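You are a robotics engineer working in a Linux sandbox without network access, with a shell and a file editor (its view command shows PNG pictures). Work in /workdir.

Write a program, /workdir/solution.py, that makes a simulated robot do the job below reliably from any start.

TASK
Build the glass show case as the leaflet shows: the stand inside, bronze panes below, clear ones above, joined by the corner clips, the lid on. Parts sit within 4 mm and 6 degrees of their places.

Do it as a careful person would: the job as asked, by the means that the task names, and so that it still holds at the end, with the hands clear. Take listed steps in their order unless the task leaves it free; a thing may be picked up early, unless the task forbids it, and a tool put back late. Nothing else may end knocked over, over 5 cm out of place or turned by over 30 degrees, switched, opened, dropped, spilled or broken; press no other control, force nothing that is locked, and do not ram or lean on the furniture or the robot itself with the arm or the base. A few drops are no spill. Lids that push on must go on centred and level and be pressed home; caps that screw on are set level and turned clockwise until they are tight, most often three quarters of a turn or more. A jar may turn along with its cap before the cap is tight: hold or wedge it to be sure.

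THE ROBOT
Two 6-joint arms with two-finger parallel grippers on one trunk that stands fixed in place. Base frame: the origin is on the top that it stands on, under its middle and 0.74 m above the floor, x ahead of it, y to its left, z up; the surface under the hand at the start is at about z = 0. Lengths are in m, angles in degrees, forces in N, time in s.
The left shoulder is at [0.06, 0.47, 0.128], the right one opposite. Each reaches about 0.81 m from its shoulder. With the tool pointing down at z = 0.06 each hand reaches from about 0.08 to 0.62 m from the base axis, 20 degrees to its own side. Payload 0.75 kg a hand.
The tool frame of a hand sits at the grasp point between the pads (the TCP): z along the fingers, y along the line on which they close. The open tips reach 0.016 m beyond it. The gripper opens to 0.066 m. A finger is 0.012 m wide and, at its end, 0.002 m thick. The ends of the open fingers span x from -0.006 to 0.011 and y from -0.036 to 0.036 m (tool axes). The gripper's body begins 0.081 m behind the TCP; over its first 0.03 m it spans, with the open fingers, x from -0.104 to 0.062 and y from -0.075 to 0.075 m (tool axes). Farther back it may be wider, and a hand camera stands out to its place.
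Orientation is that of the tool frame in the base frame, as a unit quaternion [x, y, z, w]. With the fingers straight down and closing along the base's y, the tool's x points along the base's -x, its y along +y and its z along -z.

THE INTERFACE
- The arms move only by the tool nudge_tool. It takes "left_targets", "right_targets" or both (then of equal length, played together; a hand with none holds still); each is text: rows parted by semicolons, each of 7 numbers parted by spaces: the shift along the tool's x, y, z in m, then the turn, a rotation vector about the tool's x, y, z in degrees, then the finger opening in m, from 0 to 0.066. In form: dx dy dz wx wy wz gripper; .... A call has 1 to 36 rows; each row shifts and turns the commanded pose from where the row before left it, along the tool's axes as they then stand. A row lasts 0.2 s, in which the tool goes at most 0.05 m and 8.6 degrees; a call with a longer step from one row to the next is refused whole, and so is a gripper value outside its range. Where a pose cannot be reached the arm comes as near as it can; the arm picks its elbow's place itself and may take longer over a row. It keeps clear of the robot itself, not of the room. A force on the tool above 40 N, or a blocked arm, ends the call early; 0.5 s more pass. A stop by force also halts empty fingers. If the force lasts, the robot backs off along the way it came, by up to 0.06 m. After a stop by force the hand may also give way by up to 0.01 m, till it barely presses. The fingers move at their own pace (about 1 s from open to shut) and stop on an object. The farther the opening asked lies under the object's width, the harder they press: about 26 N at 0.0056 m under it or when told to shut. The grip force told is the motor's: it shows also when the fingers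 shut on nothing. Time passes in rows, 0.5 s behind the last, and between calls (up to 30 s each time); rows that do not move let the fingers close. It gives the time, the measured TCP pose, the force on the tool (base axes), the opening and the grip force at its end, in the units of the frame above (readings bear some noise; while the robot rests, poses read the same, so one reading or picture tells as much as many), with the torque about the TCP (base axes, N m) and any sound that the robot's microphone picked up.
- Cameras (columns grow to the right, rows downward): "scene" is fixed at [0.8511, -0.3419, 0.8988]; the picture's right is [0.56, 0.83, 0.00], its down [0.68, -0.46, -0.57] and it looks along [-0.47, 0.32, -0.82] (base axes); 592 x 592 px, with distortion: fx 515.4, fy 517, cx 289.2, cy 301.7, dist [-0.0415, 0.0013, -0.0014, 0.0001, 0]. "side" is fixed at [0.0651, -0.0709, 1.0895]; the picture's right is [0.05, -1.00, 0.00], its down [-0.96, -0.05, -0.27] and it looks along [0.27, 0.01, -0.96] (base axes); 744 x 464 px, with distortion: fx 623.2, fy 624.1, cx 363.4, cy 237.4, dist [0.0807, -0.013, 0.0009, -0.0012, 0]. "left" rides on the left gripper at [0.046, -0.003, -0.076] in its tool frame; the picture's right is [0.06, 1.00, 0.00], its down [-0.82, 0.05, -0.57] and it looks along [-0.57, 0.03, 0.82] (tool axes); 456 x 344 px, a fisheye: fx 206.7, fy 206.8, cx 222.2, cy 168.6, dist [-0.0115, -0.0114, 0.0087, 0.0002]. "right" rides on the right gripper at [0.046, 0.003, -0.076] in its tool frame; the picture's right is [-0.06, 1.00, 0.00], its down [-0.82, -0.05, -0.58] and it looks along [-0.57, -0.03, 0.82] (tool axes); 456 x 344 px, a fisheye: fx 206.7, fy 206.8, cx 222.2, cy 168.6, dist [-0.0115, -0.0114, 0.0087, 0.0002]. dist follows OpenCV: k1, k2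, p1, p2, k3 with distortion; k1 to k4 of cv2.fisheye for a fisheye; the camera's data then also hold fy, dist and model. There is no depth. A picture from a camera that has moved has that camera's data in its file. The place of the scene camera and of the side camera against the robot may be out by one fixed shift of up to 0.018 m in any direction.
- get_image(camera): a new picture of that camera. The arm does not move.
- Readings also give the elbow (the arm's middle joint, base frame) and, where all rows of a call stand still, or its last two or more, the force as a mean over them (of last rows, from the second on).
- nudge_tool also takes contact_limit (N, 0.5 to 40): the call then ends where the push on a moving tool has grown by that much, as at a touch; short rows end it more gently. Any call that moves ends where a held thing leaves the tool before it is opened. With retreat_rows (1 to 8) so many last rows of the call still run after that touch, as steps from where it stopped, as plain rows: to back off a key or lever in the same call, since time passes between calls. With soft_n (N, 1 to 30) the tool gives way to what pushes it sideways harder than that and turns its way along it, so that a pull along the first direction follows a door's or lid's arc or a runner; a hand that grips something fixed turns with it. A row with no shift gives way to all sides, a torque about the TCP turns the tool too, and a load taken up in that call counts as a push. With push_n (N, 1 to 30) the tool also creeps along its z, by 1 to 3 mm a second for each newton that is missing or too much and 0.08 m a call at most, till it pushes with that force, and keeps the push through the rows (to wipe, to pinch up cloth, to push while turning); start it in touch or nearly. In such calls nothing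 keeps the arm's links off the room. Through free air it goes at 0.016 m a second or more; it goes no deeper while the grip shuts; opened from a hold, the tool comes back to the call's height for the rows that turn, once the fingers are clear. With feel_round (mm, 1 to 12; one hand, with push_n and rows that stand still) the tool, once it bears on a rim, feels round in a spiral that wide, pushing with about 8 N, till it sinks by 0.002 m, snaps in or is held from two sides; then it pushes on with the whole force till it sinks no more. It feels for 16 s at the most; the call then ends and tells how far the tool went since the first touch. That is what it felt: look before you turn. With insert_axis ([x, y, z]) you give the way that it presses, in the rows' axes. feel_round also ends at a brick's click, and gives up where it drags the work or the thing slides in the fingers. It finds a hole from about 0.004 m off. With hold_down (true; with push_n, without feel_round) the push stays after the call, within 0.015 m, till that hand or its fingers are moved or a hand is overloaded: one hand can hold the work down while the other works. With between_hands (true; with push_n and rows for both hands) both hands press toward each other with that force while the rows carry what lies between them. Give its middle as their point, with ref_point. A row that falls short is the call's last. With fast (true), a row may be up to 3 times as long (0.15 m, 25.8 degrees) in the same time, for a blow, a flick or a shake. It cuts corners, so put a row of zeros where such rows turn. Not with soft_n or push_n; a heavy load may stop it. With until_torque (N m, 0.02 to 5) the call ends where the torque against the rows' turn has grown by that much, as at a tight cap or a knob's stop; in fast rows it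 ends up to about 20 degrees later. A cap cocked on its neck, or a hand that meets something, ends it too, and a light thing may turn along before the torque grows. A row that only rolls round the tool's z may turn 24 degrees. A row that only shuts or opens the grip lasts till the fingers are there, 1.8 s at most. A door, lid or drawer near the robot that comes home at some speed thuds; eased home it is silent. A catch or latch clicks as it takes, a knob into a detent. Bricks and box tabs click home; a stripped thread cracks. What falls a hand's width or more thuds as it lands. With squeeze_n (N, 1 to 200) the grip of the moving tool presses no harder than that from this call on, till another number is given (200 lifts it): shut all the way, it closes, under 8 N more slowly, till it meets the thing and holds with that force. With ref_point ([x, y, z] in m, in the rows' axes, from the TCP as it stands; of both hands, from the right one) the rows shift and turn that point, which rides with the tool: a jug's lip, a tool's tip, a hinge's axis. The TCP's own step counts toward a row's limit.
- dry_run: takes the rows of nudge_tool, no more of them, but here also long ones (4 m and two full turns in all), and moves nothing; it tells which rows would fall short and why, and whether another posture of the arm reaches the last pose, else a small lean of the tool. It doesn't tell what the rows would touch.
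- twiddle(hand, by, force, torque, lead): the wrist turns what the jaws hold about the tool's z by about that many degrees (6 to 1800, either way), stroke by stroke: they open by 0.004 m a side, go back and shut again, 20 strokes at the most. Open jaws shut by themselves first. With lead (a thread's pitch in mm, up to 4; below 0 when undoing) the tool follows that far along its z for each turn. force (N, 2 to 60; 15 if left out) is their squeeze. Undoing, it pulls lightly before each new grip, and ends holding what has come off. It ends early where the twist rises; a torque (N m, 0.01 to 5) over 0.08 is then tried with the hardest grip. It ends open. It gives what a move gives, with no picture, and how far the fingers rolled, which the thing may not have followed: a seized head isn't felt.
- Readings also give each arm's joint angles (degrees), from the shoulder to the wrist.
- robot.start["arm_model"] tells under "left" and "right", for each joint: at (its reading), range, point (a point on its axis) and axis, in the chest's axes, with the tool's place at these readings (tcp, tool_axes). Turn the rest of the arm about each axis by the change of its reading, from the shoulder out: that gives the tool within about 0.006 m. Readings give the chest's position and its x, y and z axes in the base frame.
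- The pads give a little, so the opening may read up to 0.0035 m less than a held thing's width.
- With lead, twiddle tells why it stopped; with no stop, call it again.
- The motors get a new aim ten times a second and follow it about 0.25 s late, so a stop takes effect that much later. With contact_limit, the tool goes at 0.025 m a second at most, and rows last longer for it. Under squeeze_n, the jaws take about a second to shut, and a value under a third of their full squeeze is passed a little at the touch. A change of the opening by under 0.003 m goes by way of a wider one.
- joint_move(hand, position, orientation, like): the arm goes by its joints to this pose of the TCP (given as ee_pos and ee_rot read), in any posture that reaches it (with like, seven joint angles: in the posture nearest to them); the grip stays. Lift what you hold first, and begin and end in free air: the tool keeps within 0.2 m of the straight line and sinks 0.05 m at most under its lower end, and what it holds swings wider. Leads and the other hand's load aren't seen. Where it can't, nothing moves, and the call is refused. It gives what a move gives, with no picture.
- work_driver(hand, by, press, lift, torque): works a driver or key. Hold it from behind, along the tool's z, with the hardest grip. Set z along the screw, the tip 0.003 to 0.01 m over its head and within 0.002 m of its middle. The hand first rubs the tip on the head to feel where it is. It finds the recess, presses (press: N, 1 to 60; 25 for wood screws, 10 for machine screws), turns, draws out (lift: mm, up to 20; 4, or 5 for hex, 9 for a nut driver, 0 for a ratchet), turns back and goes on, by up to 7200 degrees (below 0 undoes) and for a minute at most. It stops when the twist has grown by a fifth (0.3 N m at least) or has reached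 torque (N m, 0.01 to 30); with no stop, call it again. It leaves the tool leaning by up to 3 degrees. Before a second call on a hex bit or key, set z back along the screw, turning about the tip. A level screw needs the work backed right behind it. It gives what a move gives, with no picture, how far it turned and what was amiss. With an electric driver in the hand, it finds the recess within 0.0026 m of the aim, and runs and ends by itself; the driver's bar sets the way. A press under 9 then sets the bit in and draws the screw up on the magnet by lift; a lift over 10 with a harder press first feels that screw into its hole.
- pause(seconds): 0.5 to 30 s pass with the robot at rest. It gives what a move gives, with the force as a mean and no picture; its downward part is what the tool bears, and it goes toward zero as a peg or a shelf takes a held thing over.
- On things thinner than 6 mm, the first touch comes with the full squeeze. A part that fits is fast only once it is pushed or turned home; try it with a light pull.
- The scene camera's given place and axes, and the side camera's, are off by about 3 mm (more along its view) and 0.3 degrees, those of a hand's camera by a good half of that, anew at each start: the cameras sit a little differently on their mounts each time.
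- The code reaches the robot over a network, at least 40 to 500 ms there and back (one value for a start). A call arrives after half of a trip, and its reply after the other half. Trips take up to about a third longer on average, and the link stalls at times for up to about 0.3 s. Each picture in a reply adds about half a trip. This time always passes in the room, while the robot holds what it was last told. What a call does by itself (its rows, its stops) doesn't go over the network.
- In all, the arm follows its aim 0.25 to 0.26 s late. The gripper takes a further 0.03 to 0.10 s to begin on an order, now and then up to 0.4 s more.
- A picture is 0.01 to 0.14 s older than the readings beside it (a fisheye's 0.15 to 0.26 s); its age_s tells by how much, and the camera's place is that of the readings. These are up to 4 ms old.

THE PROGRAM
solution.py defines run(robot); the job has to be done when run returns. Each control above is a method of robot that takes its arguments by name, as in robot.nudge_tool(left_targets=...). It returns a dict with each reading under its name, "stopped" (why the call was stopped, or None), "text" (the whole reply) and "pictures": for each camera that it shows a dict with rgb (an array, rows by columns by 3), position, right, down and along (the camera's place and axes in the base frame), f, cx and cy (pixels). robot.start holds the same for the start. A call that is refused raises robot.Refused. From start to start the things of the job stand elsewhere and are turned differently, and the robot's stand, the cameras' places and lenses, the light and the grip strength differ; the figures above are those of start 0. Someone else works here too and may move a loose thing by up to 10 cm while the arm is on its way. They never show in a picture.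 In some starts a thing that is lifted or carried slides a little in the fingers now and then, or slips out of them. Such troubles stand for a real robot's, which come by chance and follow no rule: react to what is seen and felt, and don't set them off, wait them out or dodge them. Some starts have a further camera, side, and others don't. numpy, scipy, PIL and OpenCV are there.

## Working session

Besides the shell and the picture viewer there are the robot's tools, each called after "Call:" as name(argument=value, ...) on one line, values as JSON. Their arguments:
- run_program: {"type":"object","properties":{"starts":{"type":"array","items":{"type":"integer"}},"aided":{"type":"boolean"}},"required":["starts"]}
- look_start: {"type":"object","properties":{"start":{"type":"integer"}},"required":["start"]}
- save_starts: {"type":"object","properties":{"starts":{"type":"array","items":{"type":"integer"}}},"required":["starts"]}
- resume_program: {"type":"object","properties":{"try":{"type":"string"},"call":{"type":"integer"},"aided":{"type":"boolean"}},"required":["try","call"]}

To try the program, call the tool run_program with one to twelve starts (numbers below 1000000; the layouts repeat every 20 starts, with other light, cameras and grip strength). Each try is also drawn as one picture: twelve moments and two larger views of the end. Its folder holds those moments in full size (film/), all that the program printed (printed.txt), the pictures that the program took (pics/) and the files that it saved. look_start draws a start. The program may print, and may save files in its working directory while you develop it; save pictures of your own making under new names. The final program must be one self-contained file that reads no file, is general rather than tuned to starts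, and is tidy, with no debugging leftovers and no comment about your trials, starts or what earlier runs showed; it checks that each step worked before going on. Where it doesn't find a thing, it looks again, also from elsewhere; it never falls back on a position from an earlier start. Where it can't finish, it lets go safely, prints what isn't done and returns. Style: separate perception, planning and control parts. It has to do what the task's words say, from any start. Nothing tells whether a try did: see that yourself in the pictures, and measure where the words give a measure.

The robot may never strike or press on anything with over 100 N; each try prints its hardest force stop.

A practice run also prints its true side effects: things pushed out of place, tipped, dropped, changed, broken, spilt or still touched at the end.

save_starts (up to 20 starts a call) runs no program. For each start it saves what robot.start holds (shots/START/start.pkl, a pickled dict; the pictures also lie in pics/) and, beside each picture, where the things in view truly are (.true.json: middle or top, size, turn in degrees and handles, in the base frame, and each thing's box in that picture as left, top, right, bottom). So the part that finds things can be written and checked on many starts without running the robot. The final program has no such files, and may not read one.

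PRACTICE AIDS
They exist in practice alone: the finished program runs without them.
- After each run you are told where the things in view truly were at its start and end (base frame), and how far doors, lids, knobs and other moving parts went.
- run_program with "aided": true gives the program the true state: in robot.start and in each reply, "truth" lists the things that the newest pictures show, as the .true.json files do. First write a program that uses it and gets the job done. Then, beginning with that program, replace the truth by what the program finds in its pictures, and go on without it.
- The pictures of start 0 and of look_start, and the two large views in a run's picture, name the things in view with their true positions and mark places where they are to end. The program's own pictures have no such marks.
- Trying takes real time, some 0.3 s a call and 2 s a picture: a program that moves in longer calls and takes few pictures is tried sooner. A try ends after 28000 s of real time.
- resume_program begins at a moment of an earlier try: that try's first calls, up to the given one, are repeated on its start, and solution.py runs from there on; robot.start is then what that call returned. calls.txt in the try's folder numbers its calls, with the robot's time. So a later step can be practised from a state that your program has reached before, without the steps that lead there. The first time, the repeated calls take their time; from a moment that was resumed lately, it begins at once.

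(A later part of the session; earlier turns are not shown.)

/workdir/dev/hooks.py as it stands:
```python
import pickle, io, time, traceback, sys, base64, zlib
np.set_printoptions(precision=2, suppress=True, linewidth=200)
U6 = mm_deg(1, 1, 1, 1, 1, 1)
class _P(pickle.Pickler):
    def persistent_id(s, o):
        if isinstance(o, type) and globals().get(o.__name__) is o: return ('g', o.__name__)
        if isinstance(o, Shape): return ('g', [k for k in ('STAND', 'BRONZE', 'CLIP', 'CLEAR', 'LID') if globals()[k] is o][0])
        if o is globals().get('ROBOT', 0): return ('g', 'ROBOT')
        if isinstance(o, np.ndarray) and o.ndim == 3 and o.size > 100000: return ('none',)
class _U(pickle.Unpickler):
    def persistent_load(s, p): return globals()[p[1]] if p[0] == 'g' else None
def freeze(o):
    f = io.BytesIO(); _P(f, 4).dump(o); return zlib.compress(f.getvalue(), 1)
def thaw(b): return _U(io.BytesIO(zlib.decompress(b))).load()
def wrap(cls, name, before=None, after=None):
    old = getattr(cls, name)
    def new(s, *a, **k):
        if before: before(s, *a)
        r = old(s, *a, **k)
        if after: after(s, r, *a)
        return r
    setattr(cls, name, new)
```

```bash
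cd /workdir; ls; ls dev; wc -l src/*.py solution.py; cat dev/drops.py; cat dev/plan1.py; cat dev/mk.sh
```

```text
dev
pics
runs
shots
solution.py
src
start0
v
base.py
bench.py
clipP.pkl
cliptest.py
crops.py
cuetest.py
depth.py
det.py
det2.py
drops.py
e1.py
e2.py
e3.py
e4.py
ed.py
enters.pkl
enters.py
f493.pkl
fails.py
feat.py
feat2.py
featfit.py
featfit2.py
final_v1.py
held_LID.pkl
heldtest.py
holdjumps.py
hooks.py
ikfit.py
inhand.py
jumps.py
kin.py
lagfit.py
lessons.py
lessons2.py
lib.py
lib_old.py
lifttest.py
logger.py
meas.py
mk.sh
mkres.py
mkviews.py
mon.sh
monte.py
paneplan.py
perview.py
pic.py
pix.py
pixplot.py
plan.py
plan1.py
pp.py
redet.py
relook.py
remeas.py
res.py
servo.py
slideR.pkl
slidedata.pkl
slidedata.py
slideprof.py
slideprof2.py
slides.py
slidetest.py
slipview.py
src_old
src_v1
src_v10
src_v11
src_v12
src_v2
src_v3
src_v4
src_v5
src_v6
src_v7
src_v8
src_v9
standprior.py
t.py
t10.py
t11.py
t12.py
t13.py
t14.py
t2.py
t20.py
t21.py
t22.py
t3.py
t4.py
t5.py
t6.py
t7.py
t8.py
t9.py
tally.py
tr.py
truth.py
truthparts.py
unloc.py
unused.py
views
vis0.py
vlib.py
w106.bin
w128.bin
w149.bin
w192.bin
w20.bin
w213.bin
w237.bin
w259.bin
w340.bin
w341.bin
w342.bin
w345.bin
w346.bin
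w348.bin
w349.bin
w350.bin
w359.bin
w41.bin
w62.bin
w84.bin
x1.py
x2.py
x3.py
x4.py
x5.py
x6.py
x7.py
x_depth.py
   173 src/10_geometry.py
   173 src/20_robot.py
   286 src/30_tracker.py
   313 src/40_shapes.py
   268 src/50_world.py
   251 src/55_search.py
    92 src/57_fallen.py
   121 src/60_planning.py
   232 src/65_choices.py
    81 src/67_salvage.py
   273 src/70_control.py
   441 src/80_job.py
  2841 solution.py
  5545 total
DROP = dict(n=0, seen=set())
def _arm_drop(s, hand, place):
    if 'rng' not in DROP:
        DROP['rng'] = np.random.default_rng(int(abs(np.asarray(ROBOT.start['pictures']['scene']['rgb'], float).sum())) % 100000)
        DROP['kind'] = PLAN[int(DROP['rng'].integers(len(PLAN)))]; say('DROPPLAN', DROP['kind'], loud=True)
    name, which, stop = DROP['kind']; p = hand.part
    k = len([q for q in s.world.built() if q.shape is p.shape])
    if p.shape.name == name and k in which and k not in DROP['seen']:
        DROP['seen'].add(k); hand.drop_row = int(DROP['rng'].integers(3, 13))
wrap(Builder, 'approach', _arm_drop)
_send = Hand.send
def _dsend(self, aims):
    row = getattr(self, 'drop_row', None)
    if row is None: return _send(self, aims)
    self.drop_row = None; row = min(row, len(aims) - 3); aims = aims[:row + 4]
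    aims = [each for before, aim in zip([self.aim] + aims, aims) for each in self.leg(before, aim, (0.048, 8.3 * DEG))]
    poses = [self.arm.tool(aim) for aim in [self.aim] + aims]
    steps = [motion_of(inverse(one) @ other) / np.repeat([1, DEG], 3) for one, other in zip(poses, poses[1:])]
    rows = "; ".join(" ".join(f"{value:.7f}" for value in [*step, 0 if k < row else self.width + .008]) for k, step in enumerate(steps))
    r = self.robot.nudge_tool(**{self.side + "_targets": rows}); self.aim = aims[-1]; self.take_reply(r)
    if r['stopped']: self.synchronise()
    say('DROPPED', self.part.shape.name, 'row', row, loud=True)
    self.set_opening(0, 2)
    raise Trouble('forced drop did not register')
Hand.send = _dsend
def _stop(s, shape):
    if 'kind' in DROP and shape.name == DROP['kind'][2]: raise Hopeless('dev stop')
wrap(Builder, 'advance', _stop)
def _truepane(p):
    pl = np.array([t for l in ROBOT.log for t in (l[2].get('truth') or []) if t['name'] == 'case plinth'][0]['centre']) * (1, 1, 0)
    T = [t for l in ROBOT.log[-12:] for t in (l[2].get('truth') or []) if t['name'] == p.shape.name][::-1]; c = apply(p.pose, p.shape.middle)
    t = min(T, key=lambda t: np.linalg.norm(np.array(t['centre']) - pl - c))
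    return 'at %s tilt %.0f err %s truetilt %s' % (r1(c / MM), np.degrees(np.arcsin(abs(p.pose[2, 1]))), r1((c - np.array(t['centre']) + pl) / MM), t.get('tilt'))
wrap(PaneSearch, 'best', lambda s, spot: snap('panesearch', s.sight, s.views, s.shape, spot), lambda s, r, spot: say('PANESEARCH', len(s.views), *(('none',) if r[0] is None else ('%.2f' % r[1], _truepane(r[0]))), loud=True))
wrap(Builder, 'salvage', lambda s, p: snap('salvage', s, p), lambda s, r, p: say('SALVAGED' if r else 'NO SALVAGE', loud=True))
wrap(Builder, 'scoop_up', lambda s, p, w, run: say('SCOOP', w.hand.side, 'cost %.1f' % w.cost, 'pad', r1(apply(w.edge @ w.scoop.tool, PAD) / MM), 'slant %.0f' % (w.scoop.opening / MM - 18), 'grip', r1(apply(w.scoop.grip.tool, PAD) / MM), loud=True))
wrap(Builder, 'slide_along', lambda s, d: say('DRAG', d.hand.side, r1(offset(d.start, d.end)[:2] / MM), loud=True))
PLAN = [('bronze pane', (0, 1, 2, 3), 'clip')] * 2 + [('clear pane', (0, 1), 'lid')]
#!/bin/bash
# usage: mk.sh extra1.py extra2.py ...
cd /workdir; cat src/*.py dev/hooks.py dev/logger.py "$@" > solution.py; python3 -c "
import ast;ast.parse(open('solution.py').read())"
```

```bash
cd /workdir; cat src/57_fallen.py src/67_salvage.py
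```

```text
class Lines:
    """The edges in one picture: for each pixel, how plain an edge is there, and the plane through the eye in which it lies."""

    def __init__(self, view):
        self.view, logs = view, np.log(view.smooth + 10)
        dx, dy = (cv2.Sobel(logs, -1, *order) / 8 for order in ((1, 0), (0, 1)))
        doubled = cv2.GaussianBlur(np.dstack([(dx * dx - dy * dy).mean(-1), (2 * dx * dy).mean(-1)]), (0, 0), 1)
        strength, angle = np.linalg.norm(doubled, axis=-1), np.arctan2(doubled[..., 1], doubled[..., 0]) / 2
        pixels = np.stack(np.meshgrid(*map(np.arange, view.size)), -1)
        rays = view.rays(pixels)
        self.normals = unit(np.cross(rays, view.rays(pixels + np.dstack([-np.sin(angle), np.cos(angle)]))))
        self.seen = np.array([view.sees(view.pose[:3, 3] + 0.2 * row) for row in rays])
        self.weights = self.seen * strength / (strength + 0.03 ** 2)

    def at(self, points):
        columns, rows = np.moveaxis(np.clip(np.rint(self.view.project(points)), 0, self.view.size - 1).astype(int), -1, 0)
        return self.seen[rows, columns], self.weights[rows, columns], self.normals[rows, columns]


class PaneSearch:
    """Looks for a fallen pane, however it lies: finds bits of edges on which the pictures agree, and lays squares through them."""

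    CELL, RANGE, SIDE = 2.5 * MM, 0.22, 109 * MM
    CORE = box((-50, 50), (-0.1, 0.1), (4.5, 104.5))
    CONVINCING = 0.38

    def __init__(self, sight, views, shape):
        self.sight, self.views, self.shape = sight, views, shape
        self.lines, self.known = [Lines(view) for view in views], sight.world.known()
        self.taken = union([BENCH.ground, BENCH.fittings] + [hull(part.body().points / MM) for part in sight.world.parts])

    def agreement(self, points, directions=0):
        """The share of the pictures that show edges through points, in these directions or in any."""
        total, count = 0, 1
        for seen, weights, normals in (lines.at(points) for lines in self.lines):
            total, count = total + weights * np.exp(-((normals * directions).sum(-1) / 0.12) ** 2), count + seen
        return total / count

    def bits(self, spot):
        """The plainest bits of edges about a spot that belong to nothing known, as points and directions."""
        half, kept = int(self.RANGE / self.CELL), []
        for height in np.arange(2 * MM, 0.26, self.CELL):
            points = level_grid(np.r_[spot, height], self.CELL, half, half).reshape(-1, 3)
            points = points[self.agreement(points) > 0.4]
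            points = points[(self.known.distances(points) > 3 * MM) & (height > ground_under(points) + MM)]
            normals = [lines.at(points)[2] for lines in self.lines]
            directions = unit([np.cross(one, other) for one, other in itertools.combinations(normals, 2)])
            scores = self.agreement(points, directions)
            kept.append(np.c_[points, directions[scores.argmax(0), np.arange(len(points))], scores.max(0)])
        kept = np.concatenate(kept)
        kept = kept[np.argsort(-kept[:, 6])]
        firsts = np.sort(np.unique(np.floor(kept[:, :3] / (6 * MM)), axis=0, return_index=True)[1])[:1500]
        return kept[firsts, :3], kept[firsts, 3:6]

    def squares(self, points, directions):
        """The poses of the panes that have two of the bits on neighbouring sides."""
        one, other = np.nonzero(np.triu(np.abs(directions @ directions.T) < 0.1))
        normals = unit(np.cross(directions[one], directions[other]))
        axes = np.stack([directions[one], normals, np.cross(directions[one], normals)], -1)
        steps = np.einsum("ni,nij->nj", points[other] - points[one], axes)
        good = (np.abs(steps[:, 1]) < 2.5 * MM) & (np.abs(np.abs(steps[:, ::2]) - 0.06) < 0.052).all(1)
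        axes, steps, poses = axes[good], steps[good], np.tile(np.eye(4), (good.sum(), 1, 1))
        poses[:, :3, 3] = points[one[good]] + axes[..., 0] * (steps[:, :1] - np.sign(steps[:, :1]) * self.SIDE / 2)
        poses[:, :3, :3] = axes * np.c_[np.ones(len(axes)), np.sign(steps[:, [2, 2]])][:, None]
        return poses

    def likeness(self, poses):
        """How plainly the pictures show all four sides of panes."""
        ends = self.shape.edges[:4] * (1, 0, 1)
        marks = ends[:, :1] + np.linspace(0.08, 0.92, 8)[:, None] * np.diff(ends, axis=1)
        points = np.einsum("nij,smj->nsmi", poses[:, :3, :3], marks) + poses[:, None, None, :3, 3]
        return np.sqrt(self.agreement(points, unit(points[:, :, -1:] - points[:, :, :1])).mean(-1)).mean(-1)

    def is_possible(self, pose):
        """Whether a pane could lie so: on something but not in it, and not just where a known pane is."""
        twin = any(self.shape.apart(pose, other.pose) < 14 * MM for other in self.sight.world.parts if isinstance(other.shape, Pane))
        return not twin and -3 * MM < self.CORE.at(pose).gaps(self.taken).min() < 12 * MM

    def best(self, spot):
        """The likeliest pane about a spot with its support; or None."""
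        poses, parts = self.squares(*self.bits(spot)), []
        for pose in filter(self.is_possible, poses[np.argsort(-self.likeness(poses))[:3000]]):
            if len(parts) < 8 and all(self.shape.apart(pose, other.pose) > 8 * MM for other in parts):
                parts.append(Part(self.shape, pose))
        findings = [(self.sight.measure(self.views, {part: (part.pose, part.fallen_spread(3))}, 10)[part], part) for part in parts]
        for found, part in sorted(findings, key=lambda pair: -pair[0].support):
            if found.support > self.CONVINCING and self.is_possible(found.pose):
                part.pose, part.fallen = found.pose, True
                return part, found.support
        return None, 0


Rescue = collections.namedtuple("Rescue", "cost hand scoop edge way_out")
Drag = collections.namedtuple("Drag", "hand start end")


class Salvage(Planner):
    """Chooses how to get a fallen pane back into a hand."""

    RUN_UP = 26 * MM

    def edges(self, pose):
        """A pane's pose described with each of its edges as the top one, and with its y upward."""
        upward = pose @ QUARTERS[2 * int(pose[2, 1] < 0)]
        return [upward @ about(self.shape.middle, turn(EY, k * np.pi / 2)) for k in range(4)]

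    def run_up(self, scoop):
        """The tool's pose, in the pane's frame, from which a finger sets out to pass under the edge."""
        return shift(*-self.RUN_UP * scoop.way_in) @ scoop.tool

    def approaches(self, pose):
        """The scoops for which there is room at a pane in this pose, the best first."""
        ways = []
        for hand, edge, scoop in itertools.product(self.hands, self.edges(pose), list(self.shape.scoops())):
            tools = [edge @ scoop.tool, edge @ self.run_up(scoop)]
            postures = [posture(hand, tool) for tool in tools if tool[2, 2] < 0.1]
            if postures and all(joints is not None for joints in postures):
                clearance = min(map(Room(hand, self.obstacles, scoop.opening).clearance, postures))
                if clearance > 0.5 * MM:
                    ways.append(Rescue(scoop.cost + awkwardness(postures[0]) + 2 * MM / clearance, hand, scoop, edge, None))
        return cheapest_first(ways)

    def way_out(self, rescue):
        """The nearest tool pose at which the gripped pane hangs free, after a straight pull upward or along its face; or None."""
        hand, tool, hold = rescue.hand, rescue.edge @ rescue.scoop.tool, inverse(rescue.scoop.grip.tool)
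        room, ways = Room(hand, self.obstacles, 0.01), []
        for direction in (EZ, unit(2 * EZ + rescue.edge[:3, 2]), unit(EZ + 2 * rescue.edge[:3, 2]), rescue.edge[:3, 2]):
            for distance in np.arange(0.02, 0.18, 0.015):
                step = shift(*distance * direction)
                as_it_lies, as_held = (self.shape.body.at(step @ pose).gaps(self.obstacles).min() for pose in (rescue.edge, tool @ hold))
                joints = posture(hand, step @ tool)
                if joints is None or room.clearance(joints) < 0 or max(as_it_lies, as_held) < -3 * MM:
                    break
                if as_held > 18 * MM:
                    ways.append((distance, step @ tool))
        return cheapest_first(ways)[0][1] if ways else None

    def rescue(self, pose):
        """The best way to take a pane in this pose so that it can then be built in or racked; or None."""
        goals, ways = self.world.open_places(self.shape) + self.world.free_slots(), []
        for way in self.approaches(pose)[:60]:
            onward = self.best([(self.reluctance(way.hand, way.scoop.grip, np.eye(4)), way.hand, way.scoop.grip)], goals, True)
            ways.append(way._replace(cost=way.cost + 0.3 * min(onward.cost, 20), way_out=self.way_out(way)))
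        return next((way for way in cheapest_first(ways) if way.way_out is not None), None)

    def slides(self):
        """The steps by which a level pane can be slid until something stops it or it juts well out over the board's edge."""
        middle, steps = apply(self.part.pose, self.shape.middle), []
        for direction in ring(1, 0, 16):
            step = np.zeros(3)
            while (ground_under(middle + step + 0.005 * direction + 0.024 * NORMALS).all() and np.linalg.norm(step) < 0.25
                   and self.shape.body.at(shift(*step + 0.012 * direction + 3 * MM * EZ) @ self.part.pose).gaps(self.obstacles).min() > 0):
                step = step + 0.005 * direction
            steps.append(step)
        return sorted((step for step in steps if np.linalg.norm(step) > 0.012), key=np.linalg.norm)

    def drag(self):
        """A way to slide a level pane, with the fingertips on it, to where it can be taken; or None."""
        middle = apply(self.part.pose, self.shape.middle)
        tips = [shift(*middle) @ turn(EZ, yaw * DEG) @ turn(EY, (180 - lean) * DEG) @ shift(0, 0, -18.7 * MM)
                for lean in (0, 25) for yaw in range(0, 360, 30)]
        for step in self.slides() if abs(self.part.pose[2, 1]) > 0.9 else ():
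            ways = []
            for hand, tool in itertools.product(self.hands, tips):
                room = Room(hand, self.obstacles, 0.03)
                path = [posture(hand, raised(shift(*share * step) @ tool, height)) for share in (0, 0.5, 1) for height in (0, 0.03)]
                if all(joints is not None and room.clearance(joints) > 2 * MM for joints in path):
                    ways.append((max(map(awkwardness, path)) + tool[2, 2], Drag(hand, tool, shift(*step) @ tool)))
            if ways and self.rescue(shift(*step) @ self.part.pose) is not None:
                return cheapest_first(ways)[0][1]
        return None
```

```bash
cd /workdir; cat src/80_job.py
```

```text
class Crew:
    """Takes the two hands through free air, and takes pictures with them."""

    def __init__(self, robot):
        base = locate_robot(robot)
        self.world, self.hands = World(base), []
        self.hands += [Hand(robot, side, base, self.hands) for side in SIDES]
        self.sight = Sight(robot, self.world, self.hands)
        self.viewpoints = collections.deque(maxlen=5)

    def other(self, hand):
        return self.hands[1 - self.hands.index(hand)]

    def obstacles(self, hand):
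        return union([self.world.obstacles([hand.part]), self.other(hand).outline()])

    def room(self, hand):
        load = None if hand.part is None else hand.part.shape.body.at(hand.hold)
        return Room(hand, self.obstacles(hand), max(hand.width, hand.opening), load)

    def go(self, hand, choices, insist=True):
        """Takes the arm to the first of some postures to which there is a way."""
        room = self.room(hand)
        for joints in itertools.islice((joints for joints in choices if joints is not None), 6):
            route = room.route(hand.joints, joints)
            if route is not None:
                return hand.follow(route)
        if insist and self.other(hand).part is None and self.park(self.other(hand)):
            return self.go(hand, choices, False)
        raise Trouble(f"there is no free way for the {hand.side} arm")

    def park(self, hand):
        """Takes an arm out of the way; tells whether it had to move."""
        parked = np.radians([-5 if hand.side == "left" else 5, -35, 125, 0, 80, 0])
        moving = travel(hand.joints, parked) > 0.02
        if moving:
            self.go(hand, [parked], False)
        return moving

    def make_way(self, hand, tools):
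        """Parks the other arm unless it is well clear of this one, and of its load, at all these tool poses."""
        other = self.other(hand)
        bodies = [hand.outline(joints) for joints in map(hand.model.solve, tools) if joints is not None]
        bodies += [hand.part.shape.body.at(tool @ hand.hold) for tool in tools if hand.part is not None]
        if any(body.gaps(other.outline()).min() < 35 * MM for body in bodies):
            self.park(other)

    def rise_clear(self, hand):
        """Lifts a hand straight up, as little as will free it."""
        room, tool = self.room(hand), hand.tool()
        rises = [(height, hand.model.solve(raised(tool, height))) for height in np.arange(0, 0.1, 0.015)]
        costs = [(np.maximum(8 * MM - room.gaps(joints), 0).sum() + 0.05 * height, height) for height, joints in rises if joints is not None]
        if costs and min(costs)[1] > 0:
            hand.glide([raised(tool, min(costs)[1])])

    def inspect(self, spots, distances=(0.22, 0.28), elevations=(50, 66, 84)):
        """Pictures of some spots on one side of the case, each from another direction."""
        hand, views = self.hands[int(spots[0][1] < 0)], []
        hand.opening = WIDE_OPEN
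        for x, y in spots:
            target = np.array([x, y, 0.03])
            ways = [(effort + sameness(target, hand.model.camera(joints), self.viewpoints), joints)
                    for effort, joints in vantages(hand, self.room(hand), target, distances, elevations, 12)]
            if ways:
                self.go(hand, [joints for _, joints in cheapest_first(ways)])
                views.append(self.sight.look(hand))
                self.viewpoints.append(views[-1].pose)
        return views

    def explore(self):
        """Calibrates both arms over the bench, and finds the loose parts at the board's two ends."""
        for hand in self.hands:
            hand.synchronise()
            self.sight.look(hand)
        views = []
        for hand, side in zip(self.hands, (1, -1)):
            self.park(self.other(hand))
            views += self.inspect([(0.02, 0.14 * side)])
            views += self.inspect([(x, 0.36 * side) for x in (0.13, 0, 0.06)])
        find_missing(self.sight, views)

    def search(self):
        """Looks for the missing parts: closely where they were last seen, and then all over the table."""
        missed = [part.body().points.mean(0)[:2] for part in self.world.forgotten[::-1] if self.world.lacks(part.shape)][:1]
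        near, pane = missed[0] if missed else (0, 0.36), isinstance(self.world.lacking()[0], Pane)
        spots = sorted(corners((-0.16, 0.04, 0.24), (-0.46, -0.28, -0.09, 0.09, 0.28, 0.46)), key=lambda spot: np.linalg.norm(spot - near))
        if pane:
            rounds = [([spot] * 6, (0.22, 0.28, 0.34), (40, 54, 70)) for spot in missed + spots[:4]]
        else:
            rounds = [([spot] * 4, (0.18, 0.22, 0.28), (40, 54, 70)) for spot in missed] + [([spot] * 3,) for spot in spots]
        for arguments in rounds:
            with contextlib.suppress(Trouble):
                find_missing(self.sight, self.inspect(*arguments), arguments[0][0])
            if not self.world.lacking():
                return
        raise Hopeless(f"a {self.world.lacking()[0].name} cannot be found")


# ======================================================================================
# The job
# ======================================================================================

class Builder(Crew):
    """Does the leaflet's steps, checks each, and goes on after those that fail."""

    HOVER = 7 * MM
    PATIENCE = 24

    def fetch(self, part, hand, grip):
        """Picks a part up, after a last look at it from just above."""
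        hand.opening = opening_for(part.shape, grip)
        rise = headroom(part.top(), part.pose @ grip.tool, hand.opening)
        self.make_way(hand, [raised(part.pose @ grip.tool, height) for height in (0, 0.06)])
        self.go(hand, [posture(hand, raised(part.pose @ grip.tool, rise))])
        pose = confirm(self.sight, self.sight.look(hand), part)
        if pose is None:
            self.world.forget(part)
            raise Trouble(f"the {part.shape.name} is not where it was")
        part.pose, tool = pose, pose @ grip.tool
        self.world.untouched.discard(part)
        try:
            hand.reach([raised(tool, rise - 8 * MM), tool], 2 * MM)
            hand.close_on(part, grip)
        except Trouble:
            for each in [part] + self.world.lying_near(part, 0.1):
                self.world.forget(each)
            raise
        self.lift(hand)

    def lift(self, hand):
        """Lifts what was just gripped, a pane first just clear of its slot. What lies badly in the fingers is put back."""
        part, tool, pose = hand.part, hand.tool(), hand.part.pose
        for height in (part.shape.depth + 7 * MM, LIFT) if isinstance(part.shape, Pane) else (LIFT,):
            hand.reach([raised(tool, height)], 6 * MM, 7 * MM)
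            if not self.holds_well(hand) and len(part.failures) < 2:
                hand.lower(tool)
                part.pose = pose
                self.let_go(hand)
                self.world.forget(part)
                raise Trouble(f"the {part.shape.name} lay badly in the fingers")

    def holds_well(self, hand):
        part, view = hand.part, self.sight.look(hand)
        if isinstance(part.shape, Pane):
            hand.grasp(part, hand.grip, raised(part.pose, -slide_of_pane(view, hand)))
            part.recognised = True
        else:
            self.measure_held(hand, [view], {})
        return hand.feels(hand.grip) and part.recognised and hand.off_centre() < part.shape.off_centre

    def scoop_up(self, part, rescue, run_up):
        """Takes a fallen pane by an edge. It comes to lie along the pads as it is lifted."""
        hand, scoop = rescue.hand, rescue.scoop
        hand.opening, part.pose = scoop.opening, rescue.edge
        self.make_way(hand, [part.pose @ run_up, rescue.way_out])
        self.go(hand, [posture(hand, raised(part.pose @ run_up, height)) for height in (8 * MM, 0)])
        pose = confirm(self.sight, self.sight.look(hand), part)
        if pose is None:
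            raise Trouble(f"the {part.shape.name} is not where it was")
        hand.reach([pose @ run_up], MM)
        hand.glide([pose @ scoop.tool], 3 * MM)
        hand.set_opening(0, 2)
        if hand.width < 2 * MM:
            hand.set_opening(scoop.opening)
            hand.glide([pose @ run_up])
            raise Trouble(f"the fingers missed the {part.shape.name}")
        hand.grasp(part, scoop.grip, hand.tool() @ inverse(scoop.grip.tool))
        hand.glide([rescue.way_out])

    def slide_along(self, drag):
        """Sets the fingertips on a pane that lies flat, and slides it."""
        hand, press = drag.hand, -5 * MM
        hand.opening = 0.03
        self.make_way(hand, [drag.start, drag.end])
        self.go(hand, [posture(hand, raised(drag.start, 0.03))])
        hand.glide([raised(drag.start, press), raised(drag.end, press)])
        hand.glide([raised(hand.tool(), 0.03)])

    def salvage(self, part):
        """Picks a fallen pane up, or else slides it to where that can be done; tells whether there was a way."""
        salvage = Salvage(self.world, self.hands, part)
        rescue = salvage.rescue(part.pose)
        drag = None if rescue else salvage.drag()
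        if rescue is None and drag is None:
            return False
        try:
            if rescue:
                self.scoop_up(part, rescue, salvage.run_up(rescue.scoop))
            else:
                self.slide_along(drag)
                part.pose = drag.end @ inverse(drag.start) @ part.pose
                raise Trouble(f"the {part.shape.name} had to be slid to where it can be taken")
        finally:
            if part.holder is None:
                self.world.forget(part)
        return True

    def pass_over(self, part, passing, taker, grip):
        """Hands a part from one hand to the other in mid-air."""
        giver = passing.giver
        self.make_way(giver, [passing.pose @ inverse(giver.hold)])
        self.go(giver, [posture(giver, passing.pose @ inverse(giver.hold))])
        self.sight.look(giver)
        taker.opening = opening_for(part.shape, grip)
        self.go(taker, [posture(taker, part.pose @ grip.tool @ shift(0, 0, -STAND_OFF))])
        view = self.sight.look(taker)
        spread = spread_about(part.pose, part.pose @ grip.tool, mm_deg(2.5, 2.5, 2.5, 1.2, 1.2, 1.2))
        found = self.sight.measure([view], {part: (part.pose, spread)}, 16)[part]
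        if found.support < 0.15:
            raise Trouble(f"the {taker.side} hand does not see the {part.shape.name} that it is to take")
        error = found.pose @ inverse(part.pose)
        try:
            taker.reach([found.pose @ grip.tool @ shift(0, 0, -back) for back in (STAND_OFF - 10 * MM, 0)], 2 * MM)
            taker.close_on(part, grip, error)
        finally:
            free = giver if part.holder is taker else taker
            free.release(part.shape.play + 6 * MM)
            free.glide([free.tool() @ shift(0, 0, -STAND_OFF)], 6 * MM)

    def guesses(self, hand, place):
        """Where the parts that will bear the held one are taken to be, and how surely."""
        return {part: (part.place, np.diag(part.shape.slack)) for part, _ in self.world.bearers(hand.part.shape, place)}

    def measure_held(self, hand, views, others):
        """Measures how the part lies in the hand, whose own picture comes first, and some other parts along with it."""
        part = hand.part
        findings = measure_in_hand(self.sight, views, hand, others)
        for each, found in findings.items():
            each.pose = found.pose
        hand.hold, part.recognised = inverse(hand.tool()) @ part.pose, findings[part].support > 0.28

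    def watch(self, hand, place, unlike):
        """Brings the other hand's camera to where it best sees the held part come to a place; gives its pose."""
        watcher, part, hover = self.other(hand), hand.part, raised(place, hand.part.shape.depth + self.HOVER)
        tool = hover @ inverse(hand.hold)
        opaque = [part.shape.solid.at(hover)] if part.shape.opaque else []
        murky = [each.solid() for each in self.world.parts if each.shape is BRONZE and each is not part]
        hiders = union([self.world.hiders([part]), fingers(round(hand.width / MM)).at(tool)] + opaque + murky)
        guesses, camera = {part: (hover, hand.spread_of_part()), **self.guesses(hand, place)}, tool @ hand.model.seat()
        doubts = [(each.shape, at, np.linalg.inv(spread @ spread.T) + 0.3 * hand.lens.information(camera, each.shape, at, hiders))
                  for each, (at, spread) in guesses.items()]
        low, high = (hand.outline(hand.model.solve(pose @ inverse(hand.hold))) for pose in (place, hover))
        room = Room(watcher, union([self.obstacles(watcher), low]), WIDE_OPEN)
        watcher.opening = WIDE_OPEN
        mouth = apply(raised(place, part.shape.depth), part.shape.keys)
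        self.go(watcher, watching(watcher, room, union([hiders, high]), mouth, doubts, unlike))
        return watcher.model.camera(watcher.joints)

    def survey(self, hand, place):
        """Measures the held part and its bearers with both hands' cameras; gives the pose in which it will sit."""
        views = [self.sight.look(each) for each in (hand, self.other(hand))]
        self.measure_held(hand, views, self.guesses(hand, place))
        return self.world.seat_for(hand.part.shape, place)

    def line_up(self, hand, place, seat, entry):
        """Brings the held part over its opening, ready for the stroke; gives its seat as last seen."""
        for _ in range(3):
            tool, keys = seat @ entry.touch @ inverse(hand.hold), apply(hand.hold, hand.part.shape.keys)
            far = np.abs(hand.misses(raised(tool, self.HOVER), keys)).max() > 3 * MM
            if far:
                hand.glide([raised(tool, self.HOVER)], free=True)
            hand.line_up(tool, keys, 0.6 * MM)
            if not far:
                break
            seat = self.survey(hand, place)
        return seat

    def enter(self, hand, place, seat, entry):
        """Takes the held part into its opening and presses it home; tells whether it sits."""
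        part, shape = hand.part, hand.part.shape
        middle = shape.keys.mean(0)
        hand.stroke(apply(seat @ entry.touch, middle)[2] - entry.dip, apply(hand.hold, middle))
        if entry.path:
            hand.glide([seat @ pose @ inverse(hand.hold) for pose in entry.path], 3 * MM)
        if part.height_over(seat) > shape.depth - 4 * MM:
            return False
        for press in (2.5 * MM, 5 * MM):
            hand.glide([raised(seat, -press) @ inverse(hand.hold)], 3 * MM)
            seat = self.survey(hand, place)
            if not 2 * MM < part.height_over(seat) < shape.depth - 5 * MM:
                break
        return part.recognised and part.height_over(seat) < 2 * MM

    def true_up(self, hand, place):
        """Brings a seated part, and with it those that bear it, upright and over its place."""
        part, push = hand.part, np.zeros(6)
        for _ in range(3):
            if part.sideways_of(place) < part.shape.leeway or not self.guesses(hand, place):
                break
            push = 0.5 * (push + offset(part.pose, place) * (1, 1, 0, 0, 0, 1))
            hand.glide([nudged(raised(place, -1.5 * MM), push) @ inverse(hand.hold)], 2 * MM)
            self.survey(hand, place)

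    def approach(self, hand, place):
        """Carries the held part to a little way over its opening."""
        hover = raised(place @ hand.part.shape.entry(0).touch, self.HOVER) @ inverse(hand.hold)
        self.make_way(hand, [raised(hover, height) for height in (-0.02, 0.04)])
        self.go(hand, [posture(hand, raised(hover, height)) for height in (22 * MM, 14 * MM)])

    def insert(self, hand, place):
        """Puts the held part into a place, trying in several ways and watching from more than one side."""
        part, shape, planned, cameras = hand.part, hand.part.shape, hand.hold, []
        self.approach(hand, place)
        for attempt in range(6):
            if attempt % 2 == 0:
                cameras.append(self.watch(hand, place, cameras))
            seat, entry = self.survey(hand, place), shape.entry(attempt)
            part.tired = not hand.feels(hand.grip)
            if part.tired or np.linalg.norm(offset(planned, hand.hold)[3:]) > 10 * DEG:
                raise Trouble(f"the {shape.name} has slid in the fingers")
            seat = self.line_up(hand, place, seat, entry)
            if self.enter(hand, place, seat, entry):
                return self.true_up(hand, place)
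            clear = raised(seat, shape.depth + self.HOVER) @ inverse(hand.hold)
            hand.glide([raised(hand.tool(), clear[2, 3] - hand.tool()[2, 3] + 4 * MM),
                        raised(seat @ shape.entry(attempt + 1).touch, self.HOVER) @ inverse(hand.hold)], free=True)
        part.tired = True
        raise Trouble(f"the {shape.name} would not go in")

    def set_down(self, hand, pose):
        """Lowers the held part until it bears on the board or the table."""
        planned = hand.hold
        self.make_way(hand, [raised(pose @ inverse(planned), height) for height in (0, 0.06)])
        self.go(hand, [posture(hand, raised(pose @ inverse(planned), LIFT))])
        hold = hand.hold if self.holds_well(hand) else planned
        hand.lower(raised(pose @ inverse(hold), -2 * MM))
        hand.part.pose = shift(*(hand.part.pose - pose)[:2, 3], 0) @ pose

    def let_go(self, hand):
        part = hand.part
        hand.release(part.shape.play)
        hand.reach([raised(hand.tool(), headroom(part.top(), hand.tool(), hand.opening))], 6 * MM, 7 * MM)

    def check(self, part):
        """Looks with both hands at a part that was just built in; if it does not sit, it is to be taken again."""
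        views = [self.sight.look(hand) for hand in self.hands]
        fits = [self.sight.measure(views, {part: (pose, np.diag(2 * part.shape.slack))})[part] for pose in (part.pose, part.place)]
        found = max(fits, key=lambda each: each.support)
        part.pose = found.pose
        if found.support < 0.15:
            self.world.forget(part)
            raise Trouble(f"the {part.shape.name} has left its place")
        if part.height_over(part.place) > 4 * MM and len(part.failures) < 3:
            part.place = None
            raise Trouble(f"the {part.shape.name} does not sit")

    def deliver(self, part, transfer):
        hand = transfer.hand
        if transfer.final or not part.shape.rests:
            place = hand.right_way_up(transfer.goal)
            self.insert(hand, place)
            part.place, part.racked = (place, False) if transfer.final else (None, True)
        else:
            self.set_down(hand, transfer.goal)
        self.let_go(hand)
        if transfer.final:
            self.check(part)

    def plan(self, shape):
        """The part to move next, and how: one of the shape that comes next, or one that has to be put away first."""
        held = [hand.part for hand in self.hands if hand.part is not None]
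        if held and (held[0].tired or held[0].shape is not shape or self.world.lacking()):
            held[0].tired = False
            return held[0], Planner(self.world, self.hands, held[0]).put_away()
        spare = [part for part in self.world.spare(shape) if not part.fallen]
        if not spare:
            return self.world.spare(shape)[0], NO_WAY
        part, transfer = choose(self.world, self.hands, held or spare)
        stuck = transfer.hand is None and shape.rests and not held
        return make_room(self.world, self.hands, part) if stuck else (part, transfer)

    def advance(self, shape):
        """Moves one part."""
        part, transfer = self.plan(shape)
        if transfer.hand is None:
            part.tired = part.holder is not None
            if part.holder is None:
                self.world.forget(part)
            raise Trouble(f"there is no way to move the {part.shape.name}")
        try:
            if part.holder is None:
                self.fetch(part, *(transfer.passing[:2] if transfer.passing else transfer[1:3]))
            if transfer.passing:
                self.pass_over(part, transfer.passing, transfer.hand, transfer.grip)
            self.deliver(part, transfer)
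        except Trouble:
            again = any(np.allclose(earlier.goal, transfer.goal) for earlier in part.failures)
            part.tired = part.holder is not None and (part.tired or again)
            part.failures.append(transfer)
            raise

    def recover(self):
        """Notes what the hands no longer hold, and lifts them clear."""
        for hand in self.hands:
            if hand.has_lost_part():
                self.world.forget(hand.part)
                hand.release(0.02)
            self.rise_clear(hand)

    def build(self):
        self.explore()
        for _ in range(self.PATIENCE):
            try:
                self.recover()
                while (shape := self.world.next_shape()) is not None:
                    free = all(hand.part is None for hand in self.hands)
                    if free and self.world.lacking():
                        self.search()
                    elif not (free and any(self.salvage(part) for part in self.world.spare(shape) if part.fallen)):
                        self.advance(shape)
                return
            except Trouble as trouble:
                print(f"Setback: {trouble}.")
        raise Hopeless("too many steps have failed")

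    def finish(self):
        """Puts down whatever is still held, and takes both hands away from the work."""
        with contextlib.suppress(Trouble):
            self.recover()
        for hand in self.hands:
            if hand.part is not None:
                with contextlib.suppress(Trouble):
                    hand.part.tired = True
                    self.advance(hand.part.shape)
        for hand in self.hands:
            with contextlib.suppress(Trouble):
                self.park(hand)


def run(robot):
    builder = None
    try:
        builder = Builder(robot)
        builder.build()
    except (Trouble, Hopeless) as reason:
        print(f"Giving up: {reason}.")
    if builder is not None:
        builder.finish()
    left = [(shape, builder.world.open_places(shape) if builder else shape.places) for shape in BUILD_ORDER]
    left = [f"{len(places)} x {shape.name}" for shape, places in left if places]
    print("Not built in: " + ", ".join(left) + "." if left else "The show case is built.")
```

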